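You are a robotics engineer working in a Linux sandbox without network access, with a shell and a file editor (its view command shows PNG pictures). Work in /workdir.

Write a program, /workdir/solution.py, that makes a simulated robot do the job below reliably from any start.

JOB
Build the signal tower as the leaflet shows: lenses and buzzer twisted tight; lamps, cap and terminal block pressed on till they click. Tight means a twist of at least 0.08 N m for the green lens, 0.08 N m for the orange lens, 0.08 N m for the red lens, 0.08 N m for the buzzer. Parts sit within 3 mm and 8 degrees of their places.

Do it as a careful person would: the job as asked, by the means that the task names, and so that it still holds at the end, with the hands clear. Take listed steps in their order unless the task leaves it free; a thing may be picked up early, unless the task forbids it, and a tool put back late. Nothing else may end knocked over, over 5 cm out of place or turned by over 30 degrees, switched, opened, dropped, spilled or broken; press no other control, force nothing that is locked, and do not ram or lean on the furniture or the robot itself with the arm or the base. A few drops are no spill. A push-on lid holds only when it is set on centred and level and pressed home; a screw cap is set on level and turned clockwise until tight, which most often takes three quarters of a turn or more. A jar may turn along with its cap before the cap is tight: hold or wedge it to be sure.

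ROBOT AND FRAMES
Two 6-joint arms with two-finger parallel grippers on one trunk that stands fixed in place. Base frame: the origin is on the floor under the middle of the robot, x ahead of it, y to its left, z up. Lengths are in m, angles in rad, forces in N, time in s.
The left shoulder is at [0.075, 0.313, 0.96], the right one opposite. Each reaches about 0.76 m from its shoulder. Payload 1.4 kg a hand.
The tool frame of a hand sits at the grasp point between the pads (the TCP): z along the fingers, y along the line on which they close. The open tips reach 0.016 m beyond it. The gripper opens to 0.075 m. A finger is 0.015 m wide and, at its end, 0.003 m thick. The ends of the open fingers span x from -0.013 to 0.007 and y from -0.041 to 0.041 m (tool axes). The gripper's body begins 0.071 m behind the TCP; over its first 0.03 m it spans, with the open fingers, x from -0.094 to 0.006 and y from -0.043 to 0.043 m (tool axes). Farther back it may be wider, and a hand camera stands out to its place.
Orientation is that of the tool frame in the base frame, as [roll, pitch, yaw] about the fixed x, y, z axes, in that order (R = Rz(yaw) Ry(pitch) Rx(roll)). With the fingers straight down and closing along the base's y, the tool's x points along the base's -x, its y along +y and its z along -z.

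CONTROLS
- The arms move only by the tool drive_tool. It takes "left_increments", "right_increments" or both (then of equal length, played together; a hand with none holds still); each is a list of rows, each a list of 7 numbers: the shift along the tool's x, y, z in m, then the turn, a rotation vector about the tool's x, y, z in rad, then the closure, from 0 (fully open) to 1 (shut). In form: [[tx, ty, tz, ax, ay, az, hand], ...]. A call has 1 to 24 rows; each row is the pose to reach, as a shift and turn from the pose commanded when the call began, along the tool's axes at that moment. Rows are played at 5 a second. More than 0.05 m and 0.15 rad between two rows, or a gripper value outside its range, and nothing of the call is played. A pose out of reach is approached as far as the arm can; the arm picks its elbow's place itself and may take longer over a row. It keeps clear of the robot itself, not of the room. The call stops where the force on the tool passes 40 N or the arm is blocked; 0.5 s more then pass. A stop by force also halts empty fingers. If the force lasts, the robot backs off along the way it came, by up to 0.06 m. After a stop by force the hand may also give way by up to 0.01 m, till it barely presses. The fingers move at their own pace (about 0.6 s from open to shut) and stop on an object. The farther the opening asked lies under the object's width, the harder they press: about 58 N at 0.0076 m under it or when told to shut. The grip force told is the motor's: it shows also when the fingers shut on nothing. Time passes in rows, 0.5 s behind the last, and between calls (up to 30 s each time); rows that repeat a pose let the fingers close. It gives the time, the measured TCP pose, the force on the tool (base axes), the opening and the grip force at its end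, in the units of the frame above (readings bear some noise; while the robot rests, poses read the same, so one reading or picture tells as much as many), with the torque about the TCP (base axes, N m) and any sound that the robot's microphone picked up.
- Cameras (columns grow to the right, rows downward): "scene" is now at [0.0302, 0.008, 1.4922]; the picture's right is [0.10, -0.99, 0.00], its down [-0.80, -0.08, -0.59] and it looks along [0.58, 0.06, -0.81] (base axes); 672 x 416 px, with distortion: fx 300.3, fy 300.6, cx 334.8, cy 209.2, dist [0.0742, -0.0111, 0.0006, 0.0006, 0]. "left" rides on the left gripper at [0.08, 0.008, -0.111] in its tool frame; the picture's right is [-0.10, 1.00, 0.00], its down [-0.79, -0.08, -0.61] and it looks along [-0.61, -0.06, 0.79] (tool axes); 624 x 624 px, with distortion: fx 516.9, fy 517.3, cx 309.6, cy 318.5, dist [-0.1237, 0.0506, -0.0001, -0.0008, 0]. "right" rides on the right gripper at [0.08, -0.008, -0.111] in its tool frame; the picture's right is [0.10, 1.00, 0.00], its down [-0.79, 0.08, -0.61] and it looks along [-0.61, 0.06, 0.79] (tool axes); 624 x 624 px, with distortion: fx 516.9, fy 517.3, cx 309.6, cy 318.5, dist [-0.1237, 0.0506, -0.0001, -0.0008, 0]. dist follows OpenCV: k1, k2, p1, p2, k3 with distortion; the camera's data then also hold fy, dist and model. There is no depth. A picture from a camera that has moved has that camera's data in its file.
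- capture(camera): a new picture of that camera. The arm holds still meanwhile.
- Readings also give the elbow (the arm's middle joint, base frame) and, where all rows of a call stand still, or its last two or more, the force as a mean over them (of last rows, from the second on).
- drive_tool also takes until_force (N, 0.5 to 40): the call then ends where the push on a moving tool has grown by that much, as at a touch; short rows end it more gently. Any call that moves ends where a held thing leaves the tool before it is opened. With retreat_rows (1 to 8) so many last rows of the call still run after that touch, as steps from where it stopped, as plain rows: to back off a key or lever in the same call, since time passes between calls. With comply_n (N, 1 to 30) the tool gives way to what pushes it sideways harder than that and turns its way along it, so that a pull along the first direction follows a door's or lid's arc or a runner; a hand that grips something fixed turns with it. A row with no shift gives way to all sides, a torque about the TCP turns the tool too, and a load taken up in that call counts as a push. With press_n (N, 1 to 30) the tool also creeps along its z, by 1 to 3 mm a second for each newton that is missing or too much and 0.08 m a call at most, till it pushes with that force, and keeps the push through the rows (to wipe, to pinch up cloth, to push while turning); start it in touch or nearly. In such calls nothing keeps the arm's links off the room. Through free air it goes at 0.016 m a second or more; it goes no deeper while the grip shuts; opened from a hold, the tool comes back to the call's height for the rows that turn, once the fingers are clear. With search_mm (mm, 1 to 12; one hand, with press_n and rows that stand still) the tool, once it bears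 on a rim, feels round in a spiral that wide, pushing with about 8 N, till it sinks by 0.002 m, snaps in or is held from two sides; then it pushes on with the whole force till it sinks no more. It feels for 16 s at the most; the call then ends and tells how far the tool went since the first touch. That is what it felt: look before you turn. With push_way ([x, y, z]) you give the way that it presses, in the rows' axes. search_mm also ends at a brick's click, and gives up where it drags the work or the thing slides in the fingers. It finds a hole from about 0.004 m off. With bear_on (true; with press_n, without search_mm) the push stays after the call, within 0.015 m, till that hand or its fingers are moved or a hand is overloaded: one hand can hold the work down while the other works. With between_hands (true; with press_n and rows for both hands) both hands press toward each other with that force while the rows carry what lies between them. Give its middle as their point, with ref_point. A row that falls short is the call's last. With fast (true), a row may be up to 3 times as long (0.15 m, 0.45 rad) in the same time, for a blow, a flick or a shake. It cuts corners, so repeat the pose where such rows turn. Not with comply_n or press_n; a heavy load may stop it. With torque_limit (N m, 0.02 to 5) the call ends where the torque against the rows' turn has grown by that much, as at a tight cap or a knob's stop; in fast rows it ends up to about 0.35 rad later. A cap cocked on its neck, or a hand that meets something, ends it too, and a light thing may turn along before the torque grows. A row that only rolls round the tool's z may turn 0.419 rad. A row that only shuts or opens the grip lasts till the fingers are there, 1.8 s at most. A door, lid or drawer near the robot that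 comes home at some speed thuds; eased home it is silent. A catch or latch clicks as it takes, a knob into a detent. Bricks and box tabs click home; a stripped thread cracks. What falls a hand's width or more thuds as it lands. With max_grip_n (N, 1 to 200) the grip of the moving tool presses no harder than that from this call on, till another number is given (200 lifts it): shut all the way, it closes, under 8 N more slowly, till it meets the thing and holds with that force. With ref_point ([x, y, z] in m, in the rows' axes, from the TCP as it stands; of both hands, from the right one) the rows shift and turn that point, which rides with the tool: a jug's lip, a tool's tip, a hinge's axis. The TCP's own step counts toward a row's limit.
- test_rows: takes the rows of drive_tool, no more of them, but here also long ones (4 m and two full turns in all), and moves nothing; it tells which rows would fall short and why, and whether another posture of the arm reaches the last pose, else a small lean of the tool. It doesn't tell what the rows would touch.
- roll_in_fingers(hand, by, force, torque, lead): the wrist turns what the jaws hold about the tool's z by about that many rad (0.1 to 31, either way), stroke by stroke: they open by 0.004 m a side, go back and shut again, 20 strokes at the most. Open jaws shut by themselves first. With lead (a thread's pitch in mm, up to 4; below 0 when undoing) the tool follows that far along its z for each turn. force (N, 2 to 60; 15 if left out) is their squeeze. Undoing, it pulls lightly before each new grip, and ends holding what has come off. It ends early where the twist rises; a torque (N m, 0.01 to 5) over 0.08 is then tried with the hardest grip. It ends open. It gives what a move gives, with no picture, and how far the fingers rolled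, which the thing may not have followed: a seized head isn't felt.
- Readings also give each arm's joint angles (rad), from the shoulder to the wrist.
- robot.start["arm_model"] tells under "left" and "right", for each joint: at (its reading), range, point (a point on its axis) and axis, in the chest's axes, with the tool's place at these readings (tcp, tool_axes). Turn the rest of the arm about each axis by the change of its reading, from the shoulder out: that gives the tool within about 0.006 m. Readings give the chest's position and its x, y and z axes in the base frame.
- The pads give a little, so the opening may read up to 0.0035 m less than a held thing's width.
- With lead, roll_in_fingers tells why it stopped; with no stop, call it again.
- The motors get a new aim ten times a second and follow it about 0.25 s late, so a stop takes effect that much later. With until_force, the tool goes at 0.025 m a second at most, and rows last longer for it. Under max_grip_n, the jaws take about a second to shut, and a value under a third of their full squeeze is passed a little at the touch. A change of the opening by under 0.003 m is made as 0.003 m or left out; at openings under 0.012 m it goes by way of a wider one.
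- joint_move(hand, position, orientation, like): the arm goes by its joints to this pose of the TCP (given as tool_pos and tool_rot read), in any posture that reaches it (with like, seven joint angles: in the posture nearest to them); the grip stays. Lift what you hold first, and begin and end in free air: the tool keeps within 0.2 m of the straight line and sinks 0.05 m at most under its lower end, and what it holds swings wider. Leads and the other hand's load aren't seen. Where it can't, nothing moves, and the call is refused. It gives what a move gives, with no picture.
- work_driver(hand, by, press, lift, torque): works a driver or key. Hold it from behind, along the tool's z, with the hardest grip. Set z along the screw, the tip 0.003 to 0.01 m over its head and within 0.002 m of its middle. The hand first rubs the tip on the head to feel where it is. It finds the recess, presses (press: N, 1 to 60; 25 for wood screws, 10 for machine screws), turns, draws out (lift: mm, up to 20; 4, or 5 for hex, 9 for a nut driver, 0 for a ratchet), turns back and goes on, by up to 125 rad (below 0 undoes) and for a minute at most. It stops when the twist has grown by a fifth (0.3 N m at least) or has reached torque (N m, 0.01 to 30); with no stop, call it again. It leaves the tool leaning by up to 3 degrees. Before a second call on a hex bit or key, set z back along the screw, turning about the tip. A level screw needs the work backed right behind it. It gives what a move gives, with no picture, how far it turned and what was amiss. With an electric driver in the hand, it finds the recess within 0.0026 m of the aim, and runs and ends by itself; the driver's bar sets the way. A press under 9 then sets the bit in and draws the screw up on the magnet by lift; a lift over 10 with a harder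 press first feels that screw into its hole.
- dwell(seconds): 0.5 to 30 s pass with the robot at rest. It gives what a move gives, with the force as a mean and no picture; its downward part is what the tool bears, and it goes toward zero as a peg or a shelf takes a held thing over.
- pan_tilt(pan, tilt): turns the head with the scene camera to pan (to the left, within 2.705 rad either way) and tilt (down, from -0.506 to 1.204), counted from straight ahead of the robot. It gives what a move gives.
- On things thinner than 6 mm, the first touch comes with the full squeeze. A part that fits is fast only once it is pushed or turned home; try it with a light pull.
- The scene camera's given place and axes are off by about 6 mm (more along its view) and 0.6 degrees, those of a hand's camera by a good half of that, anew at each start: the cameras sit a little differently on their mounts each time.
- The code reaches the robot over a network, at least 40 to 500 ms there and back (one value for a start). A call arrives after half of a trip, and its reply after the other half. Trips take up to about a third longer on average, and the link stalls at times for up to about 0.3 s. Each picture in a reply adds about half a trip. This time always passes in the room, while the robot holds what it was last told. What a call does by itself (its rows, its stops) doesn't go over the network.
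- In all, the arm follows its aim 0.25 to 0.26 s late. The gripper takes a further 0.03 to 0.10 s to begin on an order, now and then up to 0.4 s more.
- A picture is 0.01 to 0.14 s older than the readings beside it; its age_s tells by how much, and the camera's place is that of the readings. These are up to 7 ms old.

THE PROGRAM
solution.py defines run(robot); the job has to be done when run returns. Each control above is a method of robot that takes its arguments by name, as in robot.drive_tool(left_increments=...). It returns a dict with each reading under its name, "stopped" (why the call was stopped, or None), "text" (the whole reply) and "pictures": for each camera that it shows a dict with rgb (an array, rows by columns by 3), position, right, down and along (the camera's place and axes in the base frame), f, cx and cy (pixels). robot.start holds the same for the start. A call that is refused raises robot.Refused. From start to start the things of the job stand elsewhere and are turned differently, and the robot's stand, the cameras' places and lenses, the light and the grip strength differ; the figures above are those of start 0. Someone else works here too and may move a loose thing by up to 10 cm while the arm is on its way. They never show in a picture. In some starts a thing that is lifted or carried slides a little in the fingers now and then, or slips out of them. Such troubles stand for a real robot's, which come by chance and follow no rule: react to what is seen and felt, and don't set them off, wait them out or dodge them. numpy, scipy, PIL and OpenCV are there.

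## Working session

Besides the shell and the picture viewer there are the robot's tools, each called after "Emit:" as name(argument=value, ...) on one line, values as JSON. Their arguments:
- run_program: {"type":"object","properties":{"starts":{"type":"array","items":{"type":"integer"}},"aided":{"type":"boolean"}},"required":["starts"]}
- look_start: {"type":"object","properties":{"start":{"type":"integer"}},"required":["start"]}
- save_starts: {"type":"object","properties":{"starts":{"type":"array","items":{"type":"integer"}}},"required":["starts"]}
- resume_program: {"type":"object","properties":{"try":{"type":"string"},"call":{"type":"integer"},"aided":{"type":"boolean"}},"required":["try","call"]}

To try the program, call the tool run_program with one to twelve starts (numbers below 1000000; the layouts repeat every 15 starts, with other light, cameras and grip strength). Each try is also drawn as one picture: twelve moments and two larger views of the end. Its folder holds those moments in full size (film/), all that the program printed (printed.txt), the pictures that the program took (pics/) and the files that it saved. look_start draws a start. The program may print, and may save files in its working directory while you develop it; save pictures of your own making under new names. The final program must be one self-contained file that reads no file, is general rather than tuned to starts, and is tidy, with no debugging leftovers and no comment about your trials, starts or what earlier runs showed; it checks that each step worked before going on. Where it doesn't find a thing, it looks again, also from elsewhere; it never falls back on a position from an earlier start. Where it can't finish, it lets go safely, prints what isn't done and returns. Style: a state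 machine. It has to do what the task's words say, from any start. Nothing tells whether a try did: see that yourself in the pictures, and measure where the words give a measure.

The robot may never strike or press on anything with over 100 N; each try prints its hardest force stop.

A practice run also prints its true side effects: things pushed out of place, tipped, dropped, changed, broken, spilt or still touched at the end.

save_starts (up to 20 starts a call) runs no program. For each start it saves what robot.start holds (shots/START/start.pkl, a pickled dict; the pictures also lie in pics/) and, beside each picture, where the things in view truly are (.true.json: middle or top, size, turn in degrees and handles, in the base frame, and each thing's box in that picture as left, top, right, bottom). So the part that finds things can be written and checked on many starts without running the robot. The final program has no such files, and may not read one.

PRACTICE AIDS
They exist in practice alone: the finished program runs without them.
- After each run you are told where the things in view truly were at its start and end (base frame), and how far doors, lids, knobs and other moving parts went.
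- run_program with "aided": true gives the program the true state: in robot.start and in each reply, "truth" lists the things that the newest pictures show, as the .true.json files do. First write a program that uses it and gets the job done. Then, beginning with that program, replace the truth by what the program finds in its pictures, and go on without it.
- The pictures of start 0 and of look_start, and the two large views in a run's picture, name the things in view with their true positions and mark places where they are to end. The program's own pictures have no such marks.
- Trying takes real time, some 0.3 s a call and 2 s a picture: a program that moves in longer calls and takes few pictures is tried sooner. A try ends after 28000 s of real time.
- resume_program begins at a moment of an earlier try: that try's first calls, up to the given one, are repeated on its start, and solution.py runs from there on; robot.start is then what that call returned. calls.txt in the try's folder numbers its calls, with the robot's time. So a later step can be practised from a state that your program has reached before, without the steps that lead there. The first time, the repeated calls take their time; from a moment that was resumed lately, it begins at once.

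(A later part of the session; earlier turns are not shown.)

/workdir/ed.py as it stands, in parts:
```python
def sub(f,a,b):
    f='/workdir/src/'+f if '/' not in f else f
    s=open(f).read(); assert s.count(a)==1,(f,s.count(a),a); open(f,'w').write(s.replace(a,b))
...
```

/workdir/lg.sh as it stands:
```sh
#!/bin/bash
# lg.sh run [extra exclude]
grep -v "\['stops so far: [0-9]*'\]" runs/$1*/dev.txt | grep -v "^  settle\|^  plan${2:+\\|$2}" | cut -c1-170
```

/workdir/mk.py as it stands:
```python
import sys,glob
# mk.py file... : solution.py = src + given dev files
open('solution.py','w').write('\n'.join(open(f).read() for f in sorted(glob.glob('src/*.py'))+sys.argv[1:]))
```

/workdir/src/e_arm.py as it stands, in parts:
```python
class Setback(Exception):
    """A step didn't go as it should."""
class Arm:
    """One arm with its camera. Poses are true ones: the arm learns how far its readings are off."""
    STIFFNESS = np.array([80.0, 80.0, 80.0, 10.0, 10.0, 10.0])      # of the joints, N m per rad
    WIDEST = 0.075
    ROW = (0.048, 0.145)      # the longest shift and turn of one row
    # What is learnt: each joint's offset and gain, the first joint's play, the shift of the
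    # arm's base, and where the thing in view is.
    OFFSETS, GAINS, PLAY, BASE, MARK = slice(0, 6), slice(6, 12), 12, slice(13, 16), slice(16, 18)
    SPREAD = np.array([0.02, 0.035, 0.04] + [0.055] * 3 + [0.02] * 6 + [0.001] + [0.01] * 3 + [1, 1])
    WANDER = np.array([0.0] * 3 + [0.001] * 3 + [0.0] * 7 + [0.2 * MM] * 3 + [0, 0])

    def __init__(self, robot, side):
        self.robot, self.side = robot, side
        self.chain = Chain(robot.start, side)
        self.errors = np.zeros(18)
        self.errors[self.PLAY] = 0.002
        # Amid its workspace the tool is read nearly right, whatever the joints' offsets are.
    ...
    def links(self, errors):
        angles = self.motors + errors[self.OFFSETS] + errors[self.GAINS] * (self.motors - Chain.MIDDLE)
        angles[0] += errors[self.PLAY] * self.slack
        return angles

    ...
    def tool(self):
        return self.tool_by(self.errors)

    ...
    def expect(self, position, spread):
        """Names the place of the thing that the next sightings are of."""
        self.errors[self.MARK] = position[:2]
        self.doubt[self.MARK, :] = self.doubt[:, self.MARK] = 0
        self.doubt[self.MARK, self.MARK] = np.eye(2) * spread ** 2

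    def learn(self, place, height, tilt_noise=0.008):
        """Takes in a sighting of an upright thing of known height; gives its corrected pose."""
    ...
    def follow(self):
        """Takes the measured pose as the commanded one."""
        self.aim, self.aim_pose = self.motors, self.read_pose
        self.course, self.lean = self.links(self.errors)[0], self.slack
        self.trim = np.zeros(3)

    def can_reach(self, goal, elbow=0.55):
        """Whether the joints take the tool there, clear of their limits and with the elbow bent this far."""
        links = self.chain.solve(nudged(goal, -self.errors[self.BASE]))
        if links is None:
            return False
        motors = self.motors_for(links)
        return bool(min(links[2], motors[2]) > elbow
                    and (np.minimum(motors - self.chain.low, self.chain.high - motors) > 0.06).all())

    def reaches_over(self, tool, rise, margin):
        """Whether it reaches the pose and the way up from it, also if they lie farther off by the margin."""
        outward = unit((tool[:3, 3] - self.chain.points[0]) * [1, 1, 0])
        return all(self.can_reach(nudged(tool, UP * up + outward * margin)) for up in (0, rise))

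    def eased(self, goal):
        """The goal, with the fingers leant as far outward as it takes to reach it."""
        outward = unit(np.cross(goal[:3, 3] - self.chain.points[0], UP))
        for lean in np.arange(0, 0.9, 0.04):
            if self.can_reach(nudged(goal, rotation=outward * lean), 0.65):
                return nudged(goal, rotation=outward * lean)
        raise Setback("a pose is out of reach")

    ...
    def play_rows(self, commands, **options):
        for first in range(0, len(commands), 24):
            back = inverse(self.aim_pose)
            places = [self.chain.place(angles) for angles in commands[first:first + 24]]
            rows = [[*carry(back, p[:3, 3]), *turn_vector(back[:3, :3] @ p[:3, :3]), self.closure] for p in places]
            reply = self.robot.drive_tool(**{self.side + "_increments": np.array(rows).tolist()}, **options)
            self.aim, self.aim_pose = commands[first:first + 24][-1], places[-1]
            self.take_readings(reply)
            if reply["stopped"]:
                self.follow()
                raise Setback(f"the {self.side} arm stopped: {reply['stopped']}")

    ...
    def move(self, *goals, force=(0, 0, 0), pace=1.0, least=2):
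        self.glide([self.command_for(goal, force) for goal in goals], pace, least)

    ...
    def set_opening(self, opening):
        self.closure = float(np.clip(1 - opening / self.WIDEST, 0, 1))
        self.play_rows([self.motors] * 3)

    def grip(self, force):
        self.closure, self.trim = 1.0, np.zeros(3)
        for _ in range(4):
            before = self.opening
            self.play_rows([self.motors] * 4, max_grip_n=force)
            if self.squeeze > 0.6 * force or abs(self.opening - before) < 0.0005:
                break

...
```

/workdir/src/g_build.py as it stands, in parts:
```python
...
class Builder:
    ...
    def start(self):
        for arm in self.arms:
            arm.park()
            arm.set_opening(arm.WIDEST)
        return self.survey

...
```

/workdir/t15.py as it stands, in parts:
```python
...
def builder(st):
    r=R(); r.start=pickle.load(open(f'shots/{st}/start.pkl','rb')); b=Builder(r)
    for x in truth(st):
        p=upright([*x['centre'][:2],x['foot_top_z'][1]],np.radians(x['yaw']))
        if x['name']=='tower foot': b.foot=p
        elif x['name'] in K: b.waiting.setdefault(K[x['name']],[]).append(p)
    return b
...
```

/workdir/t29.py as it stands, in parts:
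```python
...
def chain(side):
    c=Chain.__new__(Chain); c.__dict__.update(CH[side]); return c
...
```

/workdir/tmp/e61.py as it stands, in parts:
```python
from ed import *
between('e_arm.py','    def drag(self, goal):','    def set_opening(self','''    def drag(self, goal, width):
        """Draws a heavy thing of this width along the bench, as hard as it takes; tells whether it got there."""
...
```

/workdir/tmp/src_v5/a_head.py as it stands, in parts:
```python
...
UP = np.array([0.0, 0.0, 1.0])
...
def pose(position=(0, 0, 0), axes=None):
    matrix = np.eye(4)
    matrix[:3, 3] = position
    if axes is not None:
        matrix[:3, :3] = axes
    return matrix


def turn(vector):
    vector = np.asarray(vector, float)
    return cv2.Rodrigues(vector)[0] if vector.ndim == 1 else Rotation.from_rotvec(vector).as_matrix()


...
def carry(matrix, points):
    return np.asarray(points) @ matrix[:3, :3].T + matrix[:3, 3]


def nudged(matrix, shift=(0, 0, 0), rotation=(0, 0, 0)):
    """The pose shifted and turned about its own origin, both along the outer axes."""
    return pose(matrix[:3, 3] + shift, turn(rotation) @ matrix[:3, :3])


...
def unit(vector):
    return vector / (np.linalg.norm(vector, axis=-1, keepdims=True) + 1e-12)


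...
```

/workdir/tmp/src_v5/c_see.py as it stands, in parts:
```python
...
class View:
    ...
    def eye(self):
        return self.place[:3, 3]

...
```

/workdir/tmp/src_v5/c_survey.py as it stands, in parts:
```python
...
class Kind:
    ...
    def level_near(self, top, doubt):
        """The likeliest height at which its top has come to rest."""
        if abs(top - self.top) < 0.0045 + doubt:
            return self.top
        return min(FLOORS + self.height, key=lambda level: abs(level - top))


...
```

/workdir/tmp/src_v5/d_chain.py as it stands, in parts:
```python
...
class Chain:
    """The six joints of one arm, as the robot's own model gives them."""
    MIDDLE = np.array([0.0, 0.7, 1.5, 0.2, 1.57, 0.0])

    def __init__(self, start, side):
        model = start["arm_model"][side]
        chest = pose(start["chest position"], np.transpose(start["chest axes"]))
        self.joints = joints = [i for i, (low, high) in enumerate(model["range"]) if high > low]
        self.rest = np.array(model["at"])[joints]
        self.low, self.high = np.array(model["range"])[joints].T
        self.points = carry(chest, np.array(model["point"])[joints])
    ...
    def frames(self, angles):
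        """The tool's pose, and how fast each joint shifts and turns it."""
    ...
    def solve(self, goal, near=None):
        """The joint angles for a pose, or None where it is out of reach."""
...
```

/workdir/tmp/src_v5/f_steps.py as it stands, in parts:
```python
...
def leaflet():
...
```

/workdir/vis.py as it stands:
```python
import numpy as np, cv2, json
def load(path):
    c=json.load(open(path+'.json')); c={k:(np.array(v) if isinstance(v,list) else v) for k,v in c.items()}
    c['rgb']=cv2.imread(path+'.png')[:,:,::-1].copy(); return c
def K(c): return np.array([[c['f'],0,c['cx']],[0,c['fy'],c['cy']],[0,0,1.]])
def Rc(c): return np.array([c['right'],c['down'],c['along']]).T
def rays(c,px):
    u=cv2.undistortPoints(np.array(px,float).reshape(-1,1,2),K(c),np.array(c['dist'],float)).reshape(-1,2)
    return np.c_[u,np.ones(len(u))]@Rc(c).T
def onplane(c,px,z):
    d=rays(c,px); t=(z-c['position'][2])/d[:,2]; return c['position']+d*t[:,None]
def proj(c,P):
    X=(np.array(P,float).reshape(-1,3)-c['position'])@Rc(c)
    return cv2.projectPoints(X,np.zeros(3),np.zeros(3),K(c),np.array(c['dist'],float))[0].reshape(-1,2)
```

```bash
cd /workdir && cat > t45.py <<'E'
from dv import *
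L=pickle.load(open('tmp/lin.pkl','rb'))
def prior(c,ref,sp,mean=None):
    S=np.diag(sp); 
    if ref is not None: S[13:16,:6]=-c.frames(np.array(ref))[1][:3]*sp[:6]
    return (np.zeros(16) if mean is None else np.array(mean)),S@S.T
def ev(ref,sp,mean=None,verbose=False):
    errs=[];zs=[]
    for k,(cv,xs) in L.items():
        c=Chain.__new__(Chain); vars(c).update(cv); m0,P=prior(c,ref,np.array(sp),mean)
        for run in sorted({x['run'] for x in xs}):
            r=[x for x in xs if x['run']==run]; cal=[x for x in r if x['n']<10 and x['who']=='see_tower' and x['step']==0]
            if len(cal)!=4: continue
            Pm=np.zeros((18,18)); Pm[:16,:16]=P; Pm[16,16]=Pm[17,17]=0.008**2
            H=np.vstack([np.hstack([x['J'],-np.eye(5)[:,:2]]) for x in cal]); y=np.concatenate([x['r']+x['J']@m0 for x in cal])
            Rn=np.diag(np.tile(np.square([0.0007]*3+[0.008]*2),4)); Kk=Pm@H.T@np.linalg.inv(H@Pm@H.T+Rn)
            e=m0-(Kk@y)[:16]; Pp=(Pm-Kk@H@Pm)[:16,:16]
            for x in r:
                if x['who']=='see_part' and x['args'][0]>0.03:
                    er=x['r']+x['J']@e; errs.append([*er,k[0]+0.5*(k[1]=='right')]); zs.append(er[2]/np.sqrt(x['J'][2]@Pp@x['J'][2]))
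    E=np.array(errs); w=np.array([1/(E[:,5]==v).sum() for v in E[:,5]]); w/=w.sum()
    i=abs(E[:,2]).argmax()
    return 'rms %s mean %s maxz %.1f (%s) z/sd rms %.2f max %.1f'%((np.sqrt(w@E[:,:5]**2)*1e3).round(1),(w@E[:,:5]*1e3).round(1),E[i,2]*1e3,E[i,5],np.sqrt(w@np.square(zs)),np.abs(zs).max())
old=list(Arm.SPREAD[:16])
if __name__=='__main__':
    print('old',ev(Chain.MIDDLE,old))
    down=[0,0.7,1.5,0.94,1.57,0]
    print('down',ev(down,old))
    for ref in (down,[0,0.4,1.7,1.04,1.57,0],[0,0.4,1.7,0.85,1.57,0]):
      for j23,g,b in((0.035,0.02,0.01),(0.02,0.015,0.005),(0.02,0.012,0.004),(0.015,0.01,0.004)):
        print(ref,j23,g,b,ev(ref,[0.01,j23,j23,0.06,0.03,0.04]+[g]*6+[0.001]+[b]*3))
    mean=[0,-0.008,0.02,0,0,0]+[0]*6+[0]+[0,0,0]
    for j23,g,b in((0.02,0.015,0.005),(0.015,0.01,0.004)):
        print('mean',j23,g,b,ev(down,[0.01,j23,j23,0.06,0.03,0.04]+[g]*6+[0.001]+[b]*3,mean))
E
python3 t45.py
```

```text
old rms [ 3.6  1.6  6.  19.5 10.9] mean [ 1.2 -0.1  1.  10.2  0.1] maxz 32.8 (14.5) z/sd rms 1.33 max 5.7
down rms [ 3.5  1.6  4.6 18.  10.6] mean [ 1.5 -0.1  0.7 10.6  0.3] maxz 25.9 (14.5) z/sd rms 1.27 max 5.7
[0, 0.7, 1.5, 0.94, 1.57, 0] 0.035 0.02 0.01 rms [ 3.5  1.6  4.3 17.9 10.6] mean [ 1.3 -0.1  0.6 10.7  0.5] maxz 25.2 (14.5) z/sd rms 1.26 max 5.6
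[0, 0.7, 1.5, 0.94, 1.57, 0] 0.02 0.015 0.005 rms [ 3.8  1.5  3.1 16.6 10.4] mean [ 2.6 -0.1 -0.  10.7  0.5] maxz 19.4 (14.5) z/sd rms 1.37 max 5.9
[0, 0.7, 1.5, 0.94, 1.57, 0] 0.02 0.012 0.004 rms [ 3.7  1.5  2.6 16.1 10.4] mean [ 2.7 -0.1 -0.3 11.3  0.7] maxz 14.8 (14.5) z/sd rms 1.45 max 6.1
[0, 0.7, 1.5, 0.94, 1.57, 0] 0.015 0.01 0.004 rms [ 3.5  1.5  2.4 15.7 10.3] mean [ 2.6 -0.1 -0.6 11.5  0.7] maxz 12.3 (14.5) z/sd rms 1.55 max 6.3
[0, 0.4, 1.7, 1.04, 1.57, 0] 0.035 0.02 0.01 rms [ 3.4  1.6  4.3 17.9 10.6] mean [ 1.  -0.1  0.6 10.8  0.5] maxz 25.2 (14.5) z/sd rms 1.25 max 5.6
[0, 0.4, 1.7, 1.04, 1.57, 0] 0.02 0.015 0.005 rms [ 3.7  1.4  3.1 16.5 10.4] mean [ 2.4 -0.1 -0.1 10.6  0.5] maxz 19.7 (14.5) z/sd rms 1.37 max 5.9
[0, 0.4, 1.7, 1.04, 1.57, 0] 0.02 0.012 0.004 rms [ 3.6  1.5  2.6 16.  10.4] mean [ 2.5 -0.1 -0.4 11.1  0.6] maxz 15.3 (14.5) z/sd rms 1.45 max 6.1
[0, 0.4, 1.7, 1.04, 1.57, 0] 0.015 0.01 0.004 rms [ 3.4  1.5  2.4 15.7 10.3] mean [ 2.5 -0.1 -0.6 11.4  0.7] maxz 12.7 (14.5) z/sd rms 1.55 max 6.3
[0, 0.4, 1.7, 0.85, 1.57, 0] 0.035 0.02 0.01 rms [ 3.5  1.6  4.6 18.1 10.6] mean [ 1.  -0.1  0.7 10.7  0.5] maxz 27.0 (14.5) z/sd rms 1.27 max 5.6
[0, 0.4, 1.7, 0.85, 1.57, 0] 0.02 0.015 0.005 rms [ 3.8  1.5  3.7 17.  10.5] mean [ 2.4 -0.1  0.1 10.5  0.5] maxz 23.4 (14.5) z/sd rms 1.40 max 5.9
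[0, 0.4, 1.7, 0.85, 1.57, 0] 0.02 0.012 0.004 rms [ 3.8  1.5  3.3 16.5 10.4] mean [ 2.5 -0.1 -0.1 11.   0.6] maxz 19.9 (14.5) z/sd rms 1.48 max 6.1
[0, 0.4, 1.7, 0.85, 1.57, 0] 0.015 0.01 0.004 rms [ 3.6  1.5  2.9 16.1 10.3] mean [ 2.5 -0.1 -0.4 11.3  0.7] maxz 16.7 (14.5) z/sd rms 1.57 max 6.3
mean 0.02 0.015 0.005 rms [ 3.3  1.4  2.9 15.8 10.4] mean [-2.1 -0.3 -0.2  9.9  0.3] maxz 17.4 (14.5) z/sd rms 1.38 max 6.0
mean 0.015 0.01 0.004 rms [ 3.3  1.4  2.3 15.  10.2] mean [-2.5 -0.3 -0.7 10.7  0.6] maxz 10.7 (14.5) z/sd rms 1.58 max 6.5
```

```bash
cd /workdir && cat > t46.py <<'E'
from t45 import *
down=[0,0.7,1.5,0.94,1.57,0]
def sp(j1,j23,j4,g,b,j5=0.03,j6=0.04): return [j1,j23,j23,j4,j5,j6]+list(g)+[0.001]+[b]*3
def mean(o2,o3,o4,g2,g3,g4,bx=0,bz=0): return [0,o2,o3,o4,0,0,0,g2,g3,g4,0,0,0,bx,0,bz]
for name,s,m in [
 ('a',sp(.01,.015,.06,[.01]*6,.004),None),
 ('b',sp(.01,.015,.06,[.008]*6,.004),None),
 ('c',sp(.01,.015,.06,[.01,.01,.006,.008,.01,.01],.004),None),
 ('d',sp(.01,.015,.06,[.008]*6,.004),mean(-.008,.02,0,.008,-.005,-.005,.003,.002)),
 ('e',sp(.01,.012,.06,[.008]*6,.004),mean(-.008,.02,0,.008,-.005,-.005,.003,.002)),
 ('f',sp(.01,.012,.06,[.008]*6,.003),mean(-.008,.02,0,0,0,0,.003,.002)),
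 ('g',sp(.01,.012,.06,[.008]*6,.003),mean(0,.012,0,0,0,0)),
 ('h',sp(.01,.012,.06,[.008]*6,.003),mean(0,.012,0,.008,-.005,-.005)),
 ('i',sp(.01,.012,.06,[.006]*6,.003),mean(0,.012,0,.008,-.005,-.005)),
 ('j',sp(.01,.015,.06,[.01]*6,.004),mean(0,.012,0,0,0,0)),
 ]: print(name,ev(down,s,m))
E
python3 t46.py
```

```text
a rms [ 3.5  1.5  2.4 15.7 10.3] mean [ 2.6 -0.1 -0.6 11.5  0.7] maxz 12.3 (14.5) z/sd rms 1.55 max 6.3
b rms [ 3.3  1.6  2.2 15.6 10.3] mean [ 2.5 -0.2 -0.8 12.1  0.8] maxz 7.7 (14.5) z/sd rms 1.64 max 6.5
c rms [ 3.   1.5  2.1 15.5 10.2] mean [ 2.4 -0.2 -0.8 12.3  0.9] maxz 6.2 (13.5) z/sd rms 1.65 max 6.4
d rms [ 2.3  1.3  2.3 14.1 10.2] mean [ 0.7 -0.3 -0.   9.3  0.3] maxz 11.8 (14.5) z/sd rms 1.57 max 6.3
e rms [ 2.2  1.3  2.3 14.1 10.2] mean [ 0.7 -0.3 -0.   9.3  0.3] maxz 13.1 (14.5) z/sd rms 1.60 max 6.4
f rms [ 2.   1.4  2.1 14.8 10.2] mean [-0.  -0.4 -0.8 10.9  0.6] maxz 8.8 (14.5) z/sd rms 1.71 max 6.9
g rms [ 2.4  1.5  2.3 15.3 10.2] mean [-1.4 -0.3 -1.2 12.2  0.8] maxz 6.4 (14.5) z/sd rms 1.72 max 6.7
h rms [ 2.1  1.4  2.1 14.1 10.3] mean [-0.6 -0.2 -0.6 10.6  0.6] maxz 10.1 (14.5) z/sd rms 1.61 max 6.2
i rms [ 2.   1.4  1.8 13.6 10.2] mean [-0.5 -0.2 -0.5 10.4  0.6] maxz 5.7 (14.5) z/sd rms 1.71 max 6.6
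j rms [ 2.4  1.4  2.3 15.6 10.3] mean [-1.2 -0.3 -0.7 11.8  0.7] maxz 10.7 (14.5) z/sd rms 1.56 max 6.4
```

```bash
cd /workdir && cat > t47.py <<'E'
from t42 import *
D=pickle.load(open('tmp/sight.pkl','rb')); steps=leaflet()
def sim(SP,mid,ref):
    inn=[];rej=0;wrong=0;n=0;doubts=[]
    Chain.MIDDLE=np.array(mid)
    for d in D:
        if int(d['run'][5:8]) not in(23,24,28): continue
        a=Arm.__new__(Arm); c=a.chain=Chain.__new__(Chain); vars(c).update(d['chain'])
        a.errors=np.zeros(18); a.errors[12]=0.002; a.slack=0; s=np.diag(SP); s[13:16,:6]=-c.frames(np.array(ref))[1][:3]*SP[:6]; a.doubt=s@s.T
        last=None; foot=None
        for x in d['S']:
            if x['sup']<0.6: continue
            a.motors=x['m']; p=a.tool@x['seen']; key=(x['who'],x['step']); kind=steps[x['step']].kind
            fresh=key!=last or np.linalg.norm(p[:2,3]-a.errors[16:])>0.02
            if fresh:
                if x['who']=='see_tower' and foot is not None and np.linalg.norm(foot-p[:2,3])<0.02: a.expect(foot,0.004)
                else: a.expect(p[:3,3],0.01)
            last=key
            if x['who']=='see_part':
                rates=c.frames(a.links(a.errors))[1][2]; row=np.r_[rates,rates*(a.motors-Chain.MIDDLE),0,UP,0,0]; sd=np.sqrt(row@a.doubt@row)
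                if fresh: doubts.append(sd)
                w=kind.level_near(p[2,3],8*max(sd-0.0015,0))!=kind.top; wrong+=w
                if w and V: print(d['run'],x['n'],kind.name,(p[2,3]-x['lev'])*1e3,sd*1e3)
            e=a.errors.copy(); n+=1
            if x['n']>9: inn.append([*(p[:2,3]-e[16:]),p[2,3]-x['lev'],*p[:2,2],fresh,x['who']=='see_tower'])
            q=a.learn(p,x['lev'],0.008 if x['who']=='see_tower' else 0.01 if kind.width>0.05 else 0.03)
            rej+=(e[:16]==a.errors[:16]).all()
            if x['who']=='see_tower': foot=q[:2,3]
    I=np.array(inn)
    print('n',n,'rej',rej,'wrong',wrong,'sd',np.percentile(doubts,[50,90,100])*1e3)
    for f in(1,0):
        for t in(0,1): k=(I[:,5]==f)&(I[:,6]==t); print('  fresh',f,'tower',t,np.sqrt((I[k,:5]**2).mean(0))*1e3,'max z',abs(I[k,2]).max()*1e3)
V=1
M=[0,.7,1.5,.2,1.57,0]; down=[0,.7,1.5,.94,1.57,0]
sim(Arm.SPREAD,M,M)
sim(np.array([.01,.015,.015,.06,.04,.045,.01,.01,.006,.008,.01,.01,.001,.004,.004,.004,1,1]),M,down)
sim(np.array([.01,.015,.015,.06,.04,.045]+[.008]*6+[.001,.004,.004,.004,1,1]),down,down)
sim(np.array([.012,.02,.02,.06,.04,.045]+[.01]*6+[.001,.005,.005,.005,1,1]),down,down)
E
python3 t47.py
```

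```text
runs/028_start75 158 cap -11.239067298296156 0.4579951997975133
n 1843 rej 3 wrong 1 sd [ 0.54  2.85 11.97]
  fresh 1 tower 0 [ 0.    0.    3.09 14.87  9.49] max z 35.53722409918425
  fresh 1 tower 1 [1.1  1.24 0.94 6.03 4.76] max z 3.58782001652147
  fresh 0 tower 0 [ 0.91  1.13  0.84 10.21  8.96] max z 3.244015757738916
  fresh 0 tower 1 [0.75 1.05 0.57 5.98 4.16] max z 1.9031989851837627
runs/028_start75 158 cap -11.387006204739535 0.4360203654847786
n 1843 rej 3 wrong 1 sd [0.49 2.09 6.35]
  fresh 1 tower 0 [ 0.    0.    1.58 14.21  9.25] max z 11.387006204739535
  fresh 1 tower 1 [1.06 1.22 0.93 5.92 4.79] max z 3.3952251471308648
  fresh 0 tower 0 [ 0.9   1.14  0.83 10.13  8.94] max z 2.842885925013805
  fresh 0 tower 1 [0.75 1.04 0.58 5.99 4.17] max z 1.7438154310949194
runs/028_start75 158 cap -11.340251113725497 0.4386152901521827
n 1843 rej 3 wrong 1 sd [0.48 2.12 6.46]
  fresh 1 tower 0 [ 0.    0.    1.61 14.22  9.26] max z 11.340251113725497
  fresh 1 tower 1 [1.05 1.23 0.9  5.98 4.8 ] max z 3.191246420379157
  fresh 0 tower 0 [ 0.92  1.14  0.82 10.14  8.96] max z 2.7439389488668198
  fresh 0 tower 1 [0.75 1.04 0.58 6.01 4.18] max z 1.7501365848173744
runs/028_start75 158 cap -11.301059819846637 0.4448844917281798
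n 1843 rej 3 wrong 1 sd [0.5  2.38 7.9 ]
  fresh 1 tower 0 [ 0.    0.    1.71 14.19  9.3 ] max z 11.940624153004231
  fresh 1 tower 1 [1.04 1.22 0.91 5.98 4.8 ] max z 3.3524493657757226
  fresh 0 tower 0 [ 0.92  1.14  0.82 10.21  8.95] max z 2.7761945072080074
  fresh 0 tower 1 [0.75 1.05 0.57 5.99 4.18] max z 1.7179603216648243
```

```bash
cd /workdir && python3 - <<'E'
import pickle,glob,numpy as np
for run in sorted(glob.glob('runs/02[38]*')+glob.glob('runs/018*')):
    JL,ch=pickle.load(open(run+'/joints.pkl','rb'))
    o=[]
    for s in('left','right'):
        js=[(c,j) for j in JL if j['side']==s for c in j['cmd']]
        c,j=max(js,key=lambda t:t[0][2]); o.append('%s %s st%d %s'%(s[0],np.round(c[:4],2),j['step'],[x for x in j['st'] if x not in('g','run')][-4]))
    if max(float(x.split()[3].strip('[]')) if 0 else 0 for x in o)>=0: print(run[5:],int(run.split('start')[1])%15,*o,sep=' | ')
E
```

```text
018_start0 | 0 | l [ 0.36  0.56  2.3  -0.67] st0 settle | r [ 0.26  0.25  2.37 -0.18] st0 go_over
018_start1 | 1 | l [0.06 0.04 2.36 0.39] st5 go_over | r [-0.14  0.2   2.62 -0.44] st10 go_over
018_start10 | 10 | l [-0.28  0.04  2.37  0.4 ] st5 go_over | r [ 0.31  0.35  2.34 -0.3 ] st12 go_over
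018_start11 | 11 | l [-0.21  0.24  2.22  0.12] st8 go_over | r [-0.06 -0.04  2.89 -0.56] st10 go_over
018_start12 | 12 | l [-0.12  0.25  2.09  0.38] st5 go_over | r [ 0.07  0.15  2.48 -0.05] st7 go_over
018_start13 | 13 | l [0.03 0.09 2.42 0.01] st8 go_over | r [ 0.25  0.05  2.77 -0.57] st0 go_over
018_start14 | 14 | l [-0.11  0.04  2.34  0.36] st5 go_over | r [ 0.28  0.08  2.71 -0.47] st7 go_over
018_start3 | 3 | l [0.05 0.21 2.25 0.11] st8 _run_code | r [ 0.2  -0.06  2.69 -0.06] st4 go_over
018_start4 | 4 | l [-0.13  0.05  2.35  0.41] st5 go_over | r [ 0.35 -0.06  2.73 -0.28] st0 go_over
018_start6 | 6 | l [0.16 0.12 2.29 0.31] st5 go_over | r [0.09 0.16 2.41 0.11] st4 go_over
018_start8 | 8 | l [-0.5  -0.04  2.44  0.35] st2 go_over | r [-0.13 -0.17  2.74  0.13] st10 go_over
018_start9 | 9 | l [ 0.21 -0.05  2.5   0.12] st8 go_over | r [-0.34 -0.2   2.7   0.13] st10 go_over
023_start46 | 1 | l [0.07 0.02 2.37 0.39] st5 go_over | r [-0.14  0.19  2.58 -0.34] st10 go_over
023_start47 | 2 | l [-0.   -0.01  2.42  0.3 ] st8 go_over | r [0.32 0.08 2.5  0.06] st4 go_over
023_start48 | 3 | l [0.05 0.23 2.23 0.12] st8 _run_code | r [ 0.2  -0.09  2.71 -0.06] st4 go_over
023_start49 | 4 | l [-0.13  0.05  2.36  0.4 ] st5 go_over | r [ 0.11 -0.18  2.73 -0.  ] st7 go_over
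023_start50 | 5 | l [-0.19  0.21  2.16  0.45] st5 _run_code | r [-0.12 -0.1   1.5   1.38] st0 _run_code
023_start51 | 6 | l [0.17 0.1  2.3  0.32] st5 go_over | r [0.09 0.15 2.41 0.12] st4 go_over
023_start52 | 7 | l [-0.06  0.18  2.22  0.23] st8 go_over | r [-0.13  0.1   2.47 -0.06] st10 go_over
023_start53 | 8 | l [-0.51 -0.04  2.44  0.34] st2 go_over | r [-0.14 -0.2   2.75  0.15] st10 go_over
023_start54 | 9 | l [ 0.21 -0.05  2.51  0.11] st8 go_over | r [-0.33 -0.18  2.68  0.19] st10 go_over
023_start55 | 10 | l [-0.3   0.05  2.35  0.41] st5 go_over | r [0.67 0.17 2.31 0.32] st0 go_over
023_start57 | 12 | l [-0.1   0.25  2.09  0.39] st5 go_over | r [ 0.07  0.15  2.48 -0.03] st7 go_over
023_start58 | 13 | l [ 1.03 -0.57  2.99  0.28] st0 go_over | r [ 0.06 -0.16  2.79 -0.33] st0 go_over
028_start72 | 12 | l [-0.11  0.24  2.12  0.38] st5 go_over | r [ 0.07  0.14  2.48 -0.03] st7 go_over
028_start73 | 13 | l [0.03 0.09 2.43 0.01] st8 go_over | r [ 0.26 -0.05  2.69 -0.42] st0 go_over
028_start74 | 14 | l [-0.11  0.05  2.35  0.35] st5 go_over | r [ 0.55  0.09  2.92 -0.6 ] st7 settle
028_start75 | 0 | l [ 0.39  0.52  2.53 -0.31] st0 <module> | r [0.05 0.31 2.24 0.  ] st10 go_over
028_start76 | 1 | l [0.05 0.02 2.38 0.38] st5 go_over | r [-0.14  0.18  2.59 -0.35] st10 go_over
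028_start77 | 2 | l [0.01 0.04 2.36 0.36] st8 go_over | r [0.33 0.07 2.51 0.06] st4 go_over
028_start78 | 3 | l [0.06 0.33 2.05 0.34] st8 go_over | r [0.22 0.08 2.46 0.27] st4 go_over
028_start79 | 4 | l [-0.13  0.05  2.36  0.41] st5 go_over | r [ 0.11 -0.16  2.7   0.05] st7 go_over
028_start80 | 5 | l [-0.18  0.23  2.15  0.45] st5 go_over | r [-0.12 -0.09  1.5   1.37] st0 _run_code
028_start81 | 6 | l [0.16 0.12 2.29 0.31] st5 go_over | r [0.08 0.16 2.41 0.11] st4 go_over
028_start82 | 7 | l [-0.06  0.22  2.17  0.24] st8 go_over | r [-0.14  0.13  2.44 -0.06] st10 go_over
028_start83 | 8 | l [-0.24 -0.05  2.45  0.37] st8 go_over | r [-0.14 -0.18  2.74  0.13] st10 go_over
```

```bash
cd /workdir && cat > t48.py <<'E'
from t15 import *
b=builder(14); c=b.arms[1].chain
def pts(q):
    moved=np.eye(4); P=[]
    for p,ax,an in zip(c.points,c.axes,np.array(q)-c.rest):
        P.append(carry(moved,p)); s=turn(ax*an); moved=moved@pose(p-s@p,s)
    t=moved@c.tool
    return P,t
for tag,q in [('B',[0.42,-0.22,2.77,-0.08,1.78,0.32]),('B',[0.55,-0.22,2.75,-0.12,1.9,0.46]),('B',[0.53,-0.13,2.75,-0.22,1.9,0.46]),('B',[0.54,-0.04,2.81,-0.36,1.91,0.47]),('f',[.35,-.06,2.73,-.28,1.57,0]),('f',[.11,-.18,2.73,0,1.57,0]),('f',[-.06,-.04,2.89,-.56,1.57,0]),('f',[.25,.05,2.77,-.57,1.57,0]),('f',[.28,-.02,2.65,-.2,1.53,0]),('f',[-0.14,-0.2,2.75,0.15,1.57,0])]:
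    P,t=pts(q); print(tag,q,'w4',P[3].round(3),'w5',P[4].round(3),'cam',carry(t,[.08,0,-.111]).round(3),'tcp',t[:3,3].round(3))
print(c.points)
E
python3 t48.py; grep -rh "would meet" runs/*/printed.txt | head -3
```

```text
B [0.42, -0.22, 2.77, -0.08, 1.78, 0.32] w4 [ 0.2  -0.24  1.05] w5 [ 0.27 -0.21  1.01] cam [ 0.18 -0.22  0.87] tcp [ 0.31 -0.21  0.83]
B [0.55, -0.22, 2.75, -0.12, 1.9, 0.46] w4 [ 0.19 -0.22  1.05] w5 [ 0.26 -0.18  1.02] cam [ 0.18 -0.18  0.87] tcp [ 0.32 -0.18  0.85]
B [0.53, -0.13, 2.75, -0.22, 1.9, 0.46] w4 [ 0.2  -0.22  1.04] w5 [ 0.27 -0.18  1.01] cam [ 0.19 -0.18  0.86] tcp [ 0.33 -0.18  0.84]
B [0.54, -0.04, 2.81, -0.36, 1.91, 0.47] w4 [ 0.19 -0.22  1.02] w5 [ 0.26 -0.18  0.99] cam [ 0.19 -0.18  0.84] tcp [ 0.32 -0.18  0.81]
f [0.35, -0.06, 2.73, -0.28, 1.57, 0] w4 [ 0.22 -0.24  1.03] w5 [ 0.29 -0.21  1.  ] cam [ 0.22 -0.24  0.85] tcp [ 0.34 -0.2   0.83]
f [0.11, -0.18, 2.73, 0, 1.57, 0] w4 [ 0.22 -0.28  1.05] w5 [ 0.29 -0.27  1.01] cam [ 0.19 -0.29  0.87] tcp [ 0.32 -0.27  0.83]
f [-0.06, -0.04, 2.89, -0.56, 1.57, 0] w4 [ 0.2  -0.31  1.01] w5 [ 0.28 -0.31  0.99] cam [ 0.21 -0.31  0.83] tcp [ 0.35 -0.32  0.81]
f [0.25, 0.05, 2.77, -0.57, 1.57, 0] w4 [ 0.22 -0.26  1.01] w5 [ 0.3  -0.24  0.99] cam [ 0.24 -0.25  0.83] tcp [ 0.38 -0.22  0.82]
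f [0.28, -0.02, 2.65, -0.2, 1.53, 0] w4 [ 0.24 -0.25  1.04] w5 [ 0.32 -0.23  1.01] cam [ 0.23 -0.25  0.86] tcp [ 0.36 -0.21  0.83]
f [-0.14, -0.2, 2.75, 0.15, 1.57, 0] w4 [ 0.21 -0.32  1.05] w5 [ 0.28 -0.33  1.  ] cam [ 0.16 -0.31  0.88] tcp [ 0.28 -0.33  0.81]
[[ 0.06 -0.3   0.92]
 [ 0.08 -0.31  0.96]
 [ 0.11 -0.32  1.22]
 [ 0.34 -0.39  1.2 ]
 [ 0.38 -0.41  1.13]
 [ 0.34 -0.39  1.09]]
```

```bash
cd /workdir && sed -i 's/    return b$/    b.stand=b.foot[:3,3].copy(); return b/' t15.py && python3 t15.py $(seq 0 14) > tmp/plan_old.txt; cat > tmp/e62.py <<'E'
from ed import *
sub('d_chain.py','MIDDLE = np.array([0.0, 0.7, 1.5, 0.2, 1.57, 0.0])','MIDDLE = np.array([0.0, 0.7, 1.5, 0.94, 1.57, 0.0])      # ahead, with the fingers straight down')
e='e_arm.py'
sub(e,'SPREAD = np.array([0.02, 0.035, 0.04] + [0.055] * 3 + [0.02] * 6 + [0.001] + [0.01] * 3 + [1, 1])',
      'SPREAD = np.array([0.012, 0.018, 0.018, 0.06, 0.04, 0.045] + [0.008] * 6 + [0.001] + [0.004] * 3 + [1, 1])')
sub(e,'''        """Whether the joints take the tool there, clear of their limits and with the elbow bent this far."""
        links = self.chain.solve(nudged(goal, -self.errors[self.BASE]))
        if links is None:
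''','''        """Whether the joints take the tool there, clear of the trunk and their limits, with the elbow bent this far."""
        links = self.chain.solve(nudged(goal, -self.errors[self.BASE]))
        if links is None or np.linalg.norm((goal @ self.mount)[:2, 3]) < self.TRUNK:
''')
sub(e,'''    ROW = (''','''    TRUNK = 0.3               # how far the camera keeps from the robot's middle
    ROW = (''')
sub(e,'''        """Whether it reaches the pose and the way up from it, also if they lie farther off by the margin."""
        outward = unit((tool[:3, 3] - self.chain.points[0]) * [1, 1, 0])
        return all(self.can_reach(nudged(tool, UP * up + outward * margin)) for up in (0, rise))
''','''        """Whether it reaches the pose and the way up from it, also if they are nearer or farther by the margin."""
        spare = margin * unit((tool[:3, 3] - self.chain.points[0]) * [1, 1, 0])
        return all(self.can_reach(nudged(tool, shift)) for shift in (spare, spare + UP * rise, -spare))
''')
sub(e,'''leant as far outward as it takes''','''leant as far as it takes''')
sub(e,'for lean in np.arange(0, 0.9, 0.04):','for lean in sorted(0.04 * np.arange(-12, 23), key=abs):')
sub(e,'''            if reply["stopped"]:
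                self.follow()
                raise Setback(f"the {self.side} arm stopped: {reply['stopped']}")''','''            if reply["stopped"] or "out of reach" in reply["text"]:
                self.follow()
                raise Setback(f"the {self.side} arm stopped: {reply['stopped'] or 'a pose is out of reach'}")''')
E
PYTHONPATH=. python3 tmp/e62.py && python3 t15.py $(seq 0 14) > tmp/plan_new.txt; diff tmp/plan_old.txt tmp/plan_new.txt; cat tmp/plan_new.txt
```

```text
Still running in the background as job /tmp/bash_jobs.1000/40f5606fb4d8 (pid 9127).
```

```bash
cd /workdir && cat tmp/plan_old.txt; cat tmp/plan_new.txt; ps aux --sort=-%cpu | head -4
```

```text
 0 L0.80 R0.65 L0.35 L0.60 L0.40 L0.35 L0.40 R0.70 L0.40 L0.65 R0.75 R0.75 R0.80
 1 R0.50 R0.65 L0.35 L0.35 R0.65 L0.35 L0.35 R0.70 L0.40 L0.45 R0.75 R0.75 R0.80
 2 R0.35 R0.45 L0.35 L0.35 R0.50 L0.35 L0.40 R0.55 L0.40 L0.45 R0.60 R0.60 R0.65
 3 R0.75 R0.55 L0.50 L0.55 R0.60 L0.55   ?   R0.60 L0.60 L0.65 R0.65 R0.70   ?  
 4 R0.75 L0.35 L0.35 L0.35 R0.50 L0.35 L0.35 R0.55 L0.35 L0.40 R0.60 R0.65 R0.65
 5 L0.35 L0.35 L0.35 L0.35 L0.35 L0.35 L0.35 L0.40 L0.35 L0.55 L0.35 L0.35 L0.70
 6 R0.65 R0.45 L0.40 L0.40 R0.50 L0.45 L0.45 R0.55 L0.50 L0.50 R0.60 R0.60 R0.65
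 7 R0.45 R0.45 L0.40 L0.55 R0.50 L0.45 L0.45 R0.55 L0.50 L0.50 R0.60 R0.60 R0.65
 8 R0.35 R0.35 L0.35 L0.35 R0.35 L0.35 L0.35 R0.40 L0.35 L0.35 R0.45 R0.45 R0.50
 9 R0.35 R0.35 L0.50 L0.55 R0.35 R0.45 L0.55 R0.40 L0.60 L0.65 R0.45 R0.50 R0.50
10 L0.35 L0.35 L0.35 L0.35 L0.35 L0.35 L0.35 L0.50 L0.35 L0.35 L0.35 L0.35 R0.75
11 R0.70 L0.55 L0.45 L0.50 L0.45 L0.50 L0.55 R0.80 L0.55 L0.60 R0.85 L0.75 R0.85
12 R0.45 R0.50 L0.35 L0.45 R0.55 L0.35 L0.35 R0.60 L0.35 L0.65 R0.65 R0.65 R0.70
13 R0.80 R0.65 L0.55 L0.55 R0.65 L0.55 L0.60 R0.70 L0.60 L0.65 R0.75 R0.75 R0.80
14 L0.35 L0.35 L0.35 L0.35 L0.35 L0.35 L0.35 R0.75 L0.35 L0.35 L0.45 L0.40 R0.85
USER       PID %CPU %MEM    VSZ   RSS TTY      STAT START   TIME COMMAND
agent     9153 25.0  0.1   7112  4192 ?        R    18:48   0:00 ps aux --sort=-%cpu
root      3260  0.9  0.0      0     0 ?        I    12:16   3:36 [kdamond.0]
```

```bash
cd /workdir && ./lg.sh 028_start75 | awk '/## line_up 9/{f=1} f{print} /## choose 10/{exit}' | grep -v "see_held" | cut -c1-130; ./lg.sh 028_start79 | awk '/## line_up 3/{f=1} f{print} /## choose 4/{exit}' | grep -v "see_held" | cut -c1-130
```

```text
## line_up 9 red lens call 372 foot [462.4 109.2]
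  fit 120 see_tower [-0.1 -0.9 0.3|0.1 0.6 0.0] sup 0.80 sc 0.60 n 839 1.9s
  fit 123 see_tower [0.3 0.3 0.6|0.1 0.5 0.0] sup 0.80 sc 0.59 n 839 1.6s
    line_up [0.3 -0.5 9.6|0.1 0.4 -0.1] F [-1.0, 0.7, 0.4] Tz 0 w 0.0548 15.2
## seat 9 red lens call 380 foot [462.7 108.7]
    seat [1.1 -0.4 6.6|0.1 0.1 0.1] F [-0.8, 0.6, 2.0] Tz 0.01 w 0.0548 14.6
## back_off 9 red lens call 382 foot [462.7 108.7]
  fit 126 see_tower [0.2 0.2 0.3|0.1 0.5 0.0] sup 0.84 sc 0.62 n 817 1.5s
    back_off [-2.4 1.0 8.0|0.4 0.9 -0.0] F [-0.4, -0.8, -1.2] Tz 0 w 0.0548 15.5
## bring 9 red lens call 385 foot [462.9 108.9]
  fit 129 see_tower [-0.1 0.2 0.7|-0.4 0.1 0.0] sup 0.77 sc 0.50 n 714 4.4s
## line_up 9 red lens call 388 foot [462.8 109.2]
  fit 132 see_tower [-0.3 -0.5 0.1|0.2 0.4 -0.0] sup 0.79 sc 0.59 n 842 1.7s
  fit 135 see_tower [-0.0 0.2 0.3|0.2 0.4 0.0] sup 0.79 sc 0.57 n 839 1.5s
    line_up [0.4 -0.1 9.4|0.1 0.2 0.0] F [-1.6, 0.8, -2.0] Tz 0 w 0.0548 14.5
## seat 9 red lens call 396 foot [462.7 108.8]
    seat [-0.7 0.5 2.4|0.3 0.7 0.1] F [0.1, -0.1, 2.2] Tz -0.03 w 0.0548 14.7
## twist 9 red lens call 398 foot [462.7 108.8]
    stroke [0.8 -1.3 0.5|0.1 -0.5 -22.7] F [-1.1, -0.2, 0.7] Tz 0.05 w 0.055 6.6
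    stroke [-0.4 0.1 -0.6|0.1 -0.3 -22.5] F [-0.9, -2.1, 2.2] Tz 0.05 w 0.055 10.8
    stroke [-0.4 -0.1 -0.8|0.3 -0.5 -22.5] F [-0.9, -0.3, 1.3] Tz 0 w 0.0552 7.7
    stroke [0.0 -0.0 -0.7|0.1 0.1 -21.9] F [-0.4, -1.3, 2.7] Tz 0.26 w 0.055 10.3
    stroke [-0.3 0.5 -1.2|-0.3 0.5 -7.2] F [-1.6, -1.3, -0.9] Tz 0.47 w 0.055 11.6
    stroke [1.4 -0.2 0.0|-0.7 -0.0 -7.5] F [-3.4, 0.3, -0.2] Tz 0.51 w 0.055 11.3
## release 9 red lens call 428 foot [462.7 108.8]
## check 9 red lens call 431 foot [462.7 108.8]
  fit 136 check [-0.2 0.9 0.6|-0.1 -0.1 -0.0] sup 0.87 sc 0.63 n 480 0.6s
## choose 10 joint ring call 432 foot [462.7 108.8]
## line_up 3 green lens call 146 foot [415.2 138.8]
  fit 57 see_tower [-1.1 -0.1 0.5|-0.2 0.1 0.0] sup 0.68 sc 0.42 n 536 0.9s
  fit 60 see_tower [-0.4 0.1 0.6|-0.1 -0.1 0.0] sup 0.66 sc 0.42 n 517 1.0s
    line_up [0.5 -0.4 9.5|0.3 0.3 -0.0] F [-0.6, -0.3, -0.5] Tz 0.03 w 0.0547 14.3
## seat 3 green lens call 155 foot [414.3 138.8]
    seat [-0.8 -0.5 4.1|0.1 0.5 -0.2] F [3.1, -0.7, -1.1] Tz -0.04 w 0.0547 13.9
## back_off 3 green lens call 157 foot [414.3 138.8]
  fit 63 see_tower [-0.2 0.3 0.8|-0.6 -0.3 -0.0] sup 0.60 sc 0.41 n 525 0.8s
    back_off [-0.7 -0.0 11.1|-0.4 -0.3 -0.1] F [2.1, -1.4, -1.3] Tz -0.06 w 0.0547 13.7
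## bring 3 green lens call 160 foot [414.2 139.1]
  fit 66 see_tower [0.7 -0.8 0.4|0.3 0.5 0.0] sup 0.60 sc 0.37 n 617 1.8s
## line_up 3 green lens call 163 foot [414.9 138.5]
  fit 69 see_tower [-0.4 0.5 0.2|-0.0 -0.1 -0.0] sup 0.72 sc 0.43 n 535 0.7s
  fit 72 see_tower [-0.2 0.4 -0.0|-0.2 -0.1 0.0] sup 0.68 sc 0.43 n 535 0.8s
    line_up [-0.2 -0.5 8.1|0.4 0.4 -0.1] F [-0.1, -0.5, -1.1] Tz 0.02 w 0.0547 14.1
## seat 3 green lens call 173 foot [414.3 139.1]
    seat [-0.2 0.1 1.4|-0.1 0.2 -0.0] F [1.1, -0.9, 2.3] Tz 0.02 w 0.0547 13.2
## twist 3 green lens call 175 foot [414.3 139.1]
    stroke [-0.1 -0.3 1.0|-0.2 -0.6 -22.4] F [-1.3, 0.5, 3.9] Tz 0.05 w 0.0547 10.7
    stroke [-0.2 0.3 0.2|0.1 -0.0 -22.7] F [-1.5, 0.1, 2.9] Tz 0.02 w 0.0547 10.8
    stroke [-0.1 -0.1 0.2|-0.1 -0.1 -22.6] F [-1.9, 0.2, 2.5] Tz 0.04 w 0.0547 10.3
    stroke [-0.1 -0.3 -0.4|0.2 0.1 -21.9] F [0.2, -0.1, 3.6] Tz 0.15 w 0.0547 10.3
    stroke [0.6 -0.4 -0.2|-0.3 -0.2 -7.5] F [0.0, -2.1, -0.1] Tz 0.4 w 0.0554 10.4
    stroke [-0.2 0.2 0.0|-0.2 0.1 -6.6] F [-0.2, -1.3, 0.2] Tz 0.48 w 0.0553 11.7
## release 3 green lens call 205 foot [414.3 139.1]
## check 3 green lens call 208 foot [414.3 139.1]
  fit 73 check [-0.1 0.1 -0.3|0.4 0.2 0.0] sup 0.88 sc 0.57 n 470 0.6s
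## choose 4 joint ring call 209 foot [414.3 139.1]
```

```bash
cd /workdir && diff tmp/plan_old.txt tmp/plan_new.txt; cat /tmp/bash_jobs.1000/40f5606fb4d8/stderr
```

```text
15c15
< 14 L0.35 L0.35 L0.35 L0.35 L0.35 L0.35 L0.35 R0.75 L0.35 L0.35 L0.45 L0.40 R0.85
---
> 14 L0.35 L0.35 L0.35 L0.35 L0.35 L0.35 L0.35 R0.75 L0.35 L0.35 L0.50 L0.40 R0.85
```

```bash
cd /workdir && cat > exp7.py <<'E'

def PREP(b):
    bring=b.bring; seen=set(); key=int(abs(b.robot.start['left_tool_pos'][0])*1e4)
    def bring2():
        if b.done in DROPS and b.done not in seen:
            seen.add(b.done); a=b.arm
            a.move(nudged(a.tool,[0.006,0.008 if a.side=='right' else -0.008,0.015])); a.set_opening(a.opening+0.008); a.grip(10)
            raise Setback('TEST DROP')
        return bring()
    b.bring=bring2
DROPS=(1,4,7,10,12)
E
python3 mk.py devrun.py exp7.py
```

```text
(no output)
```

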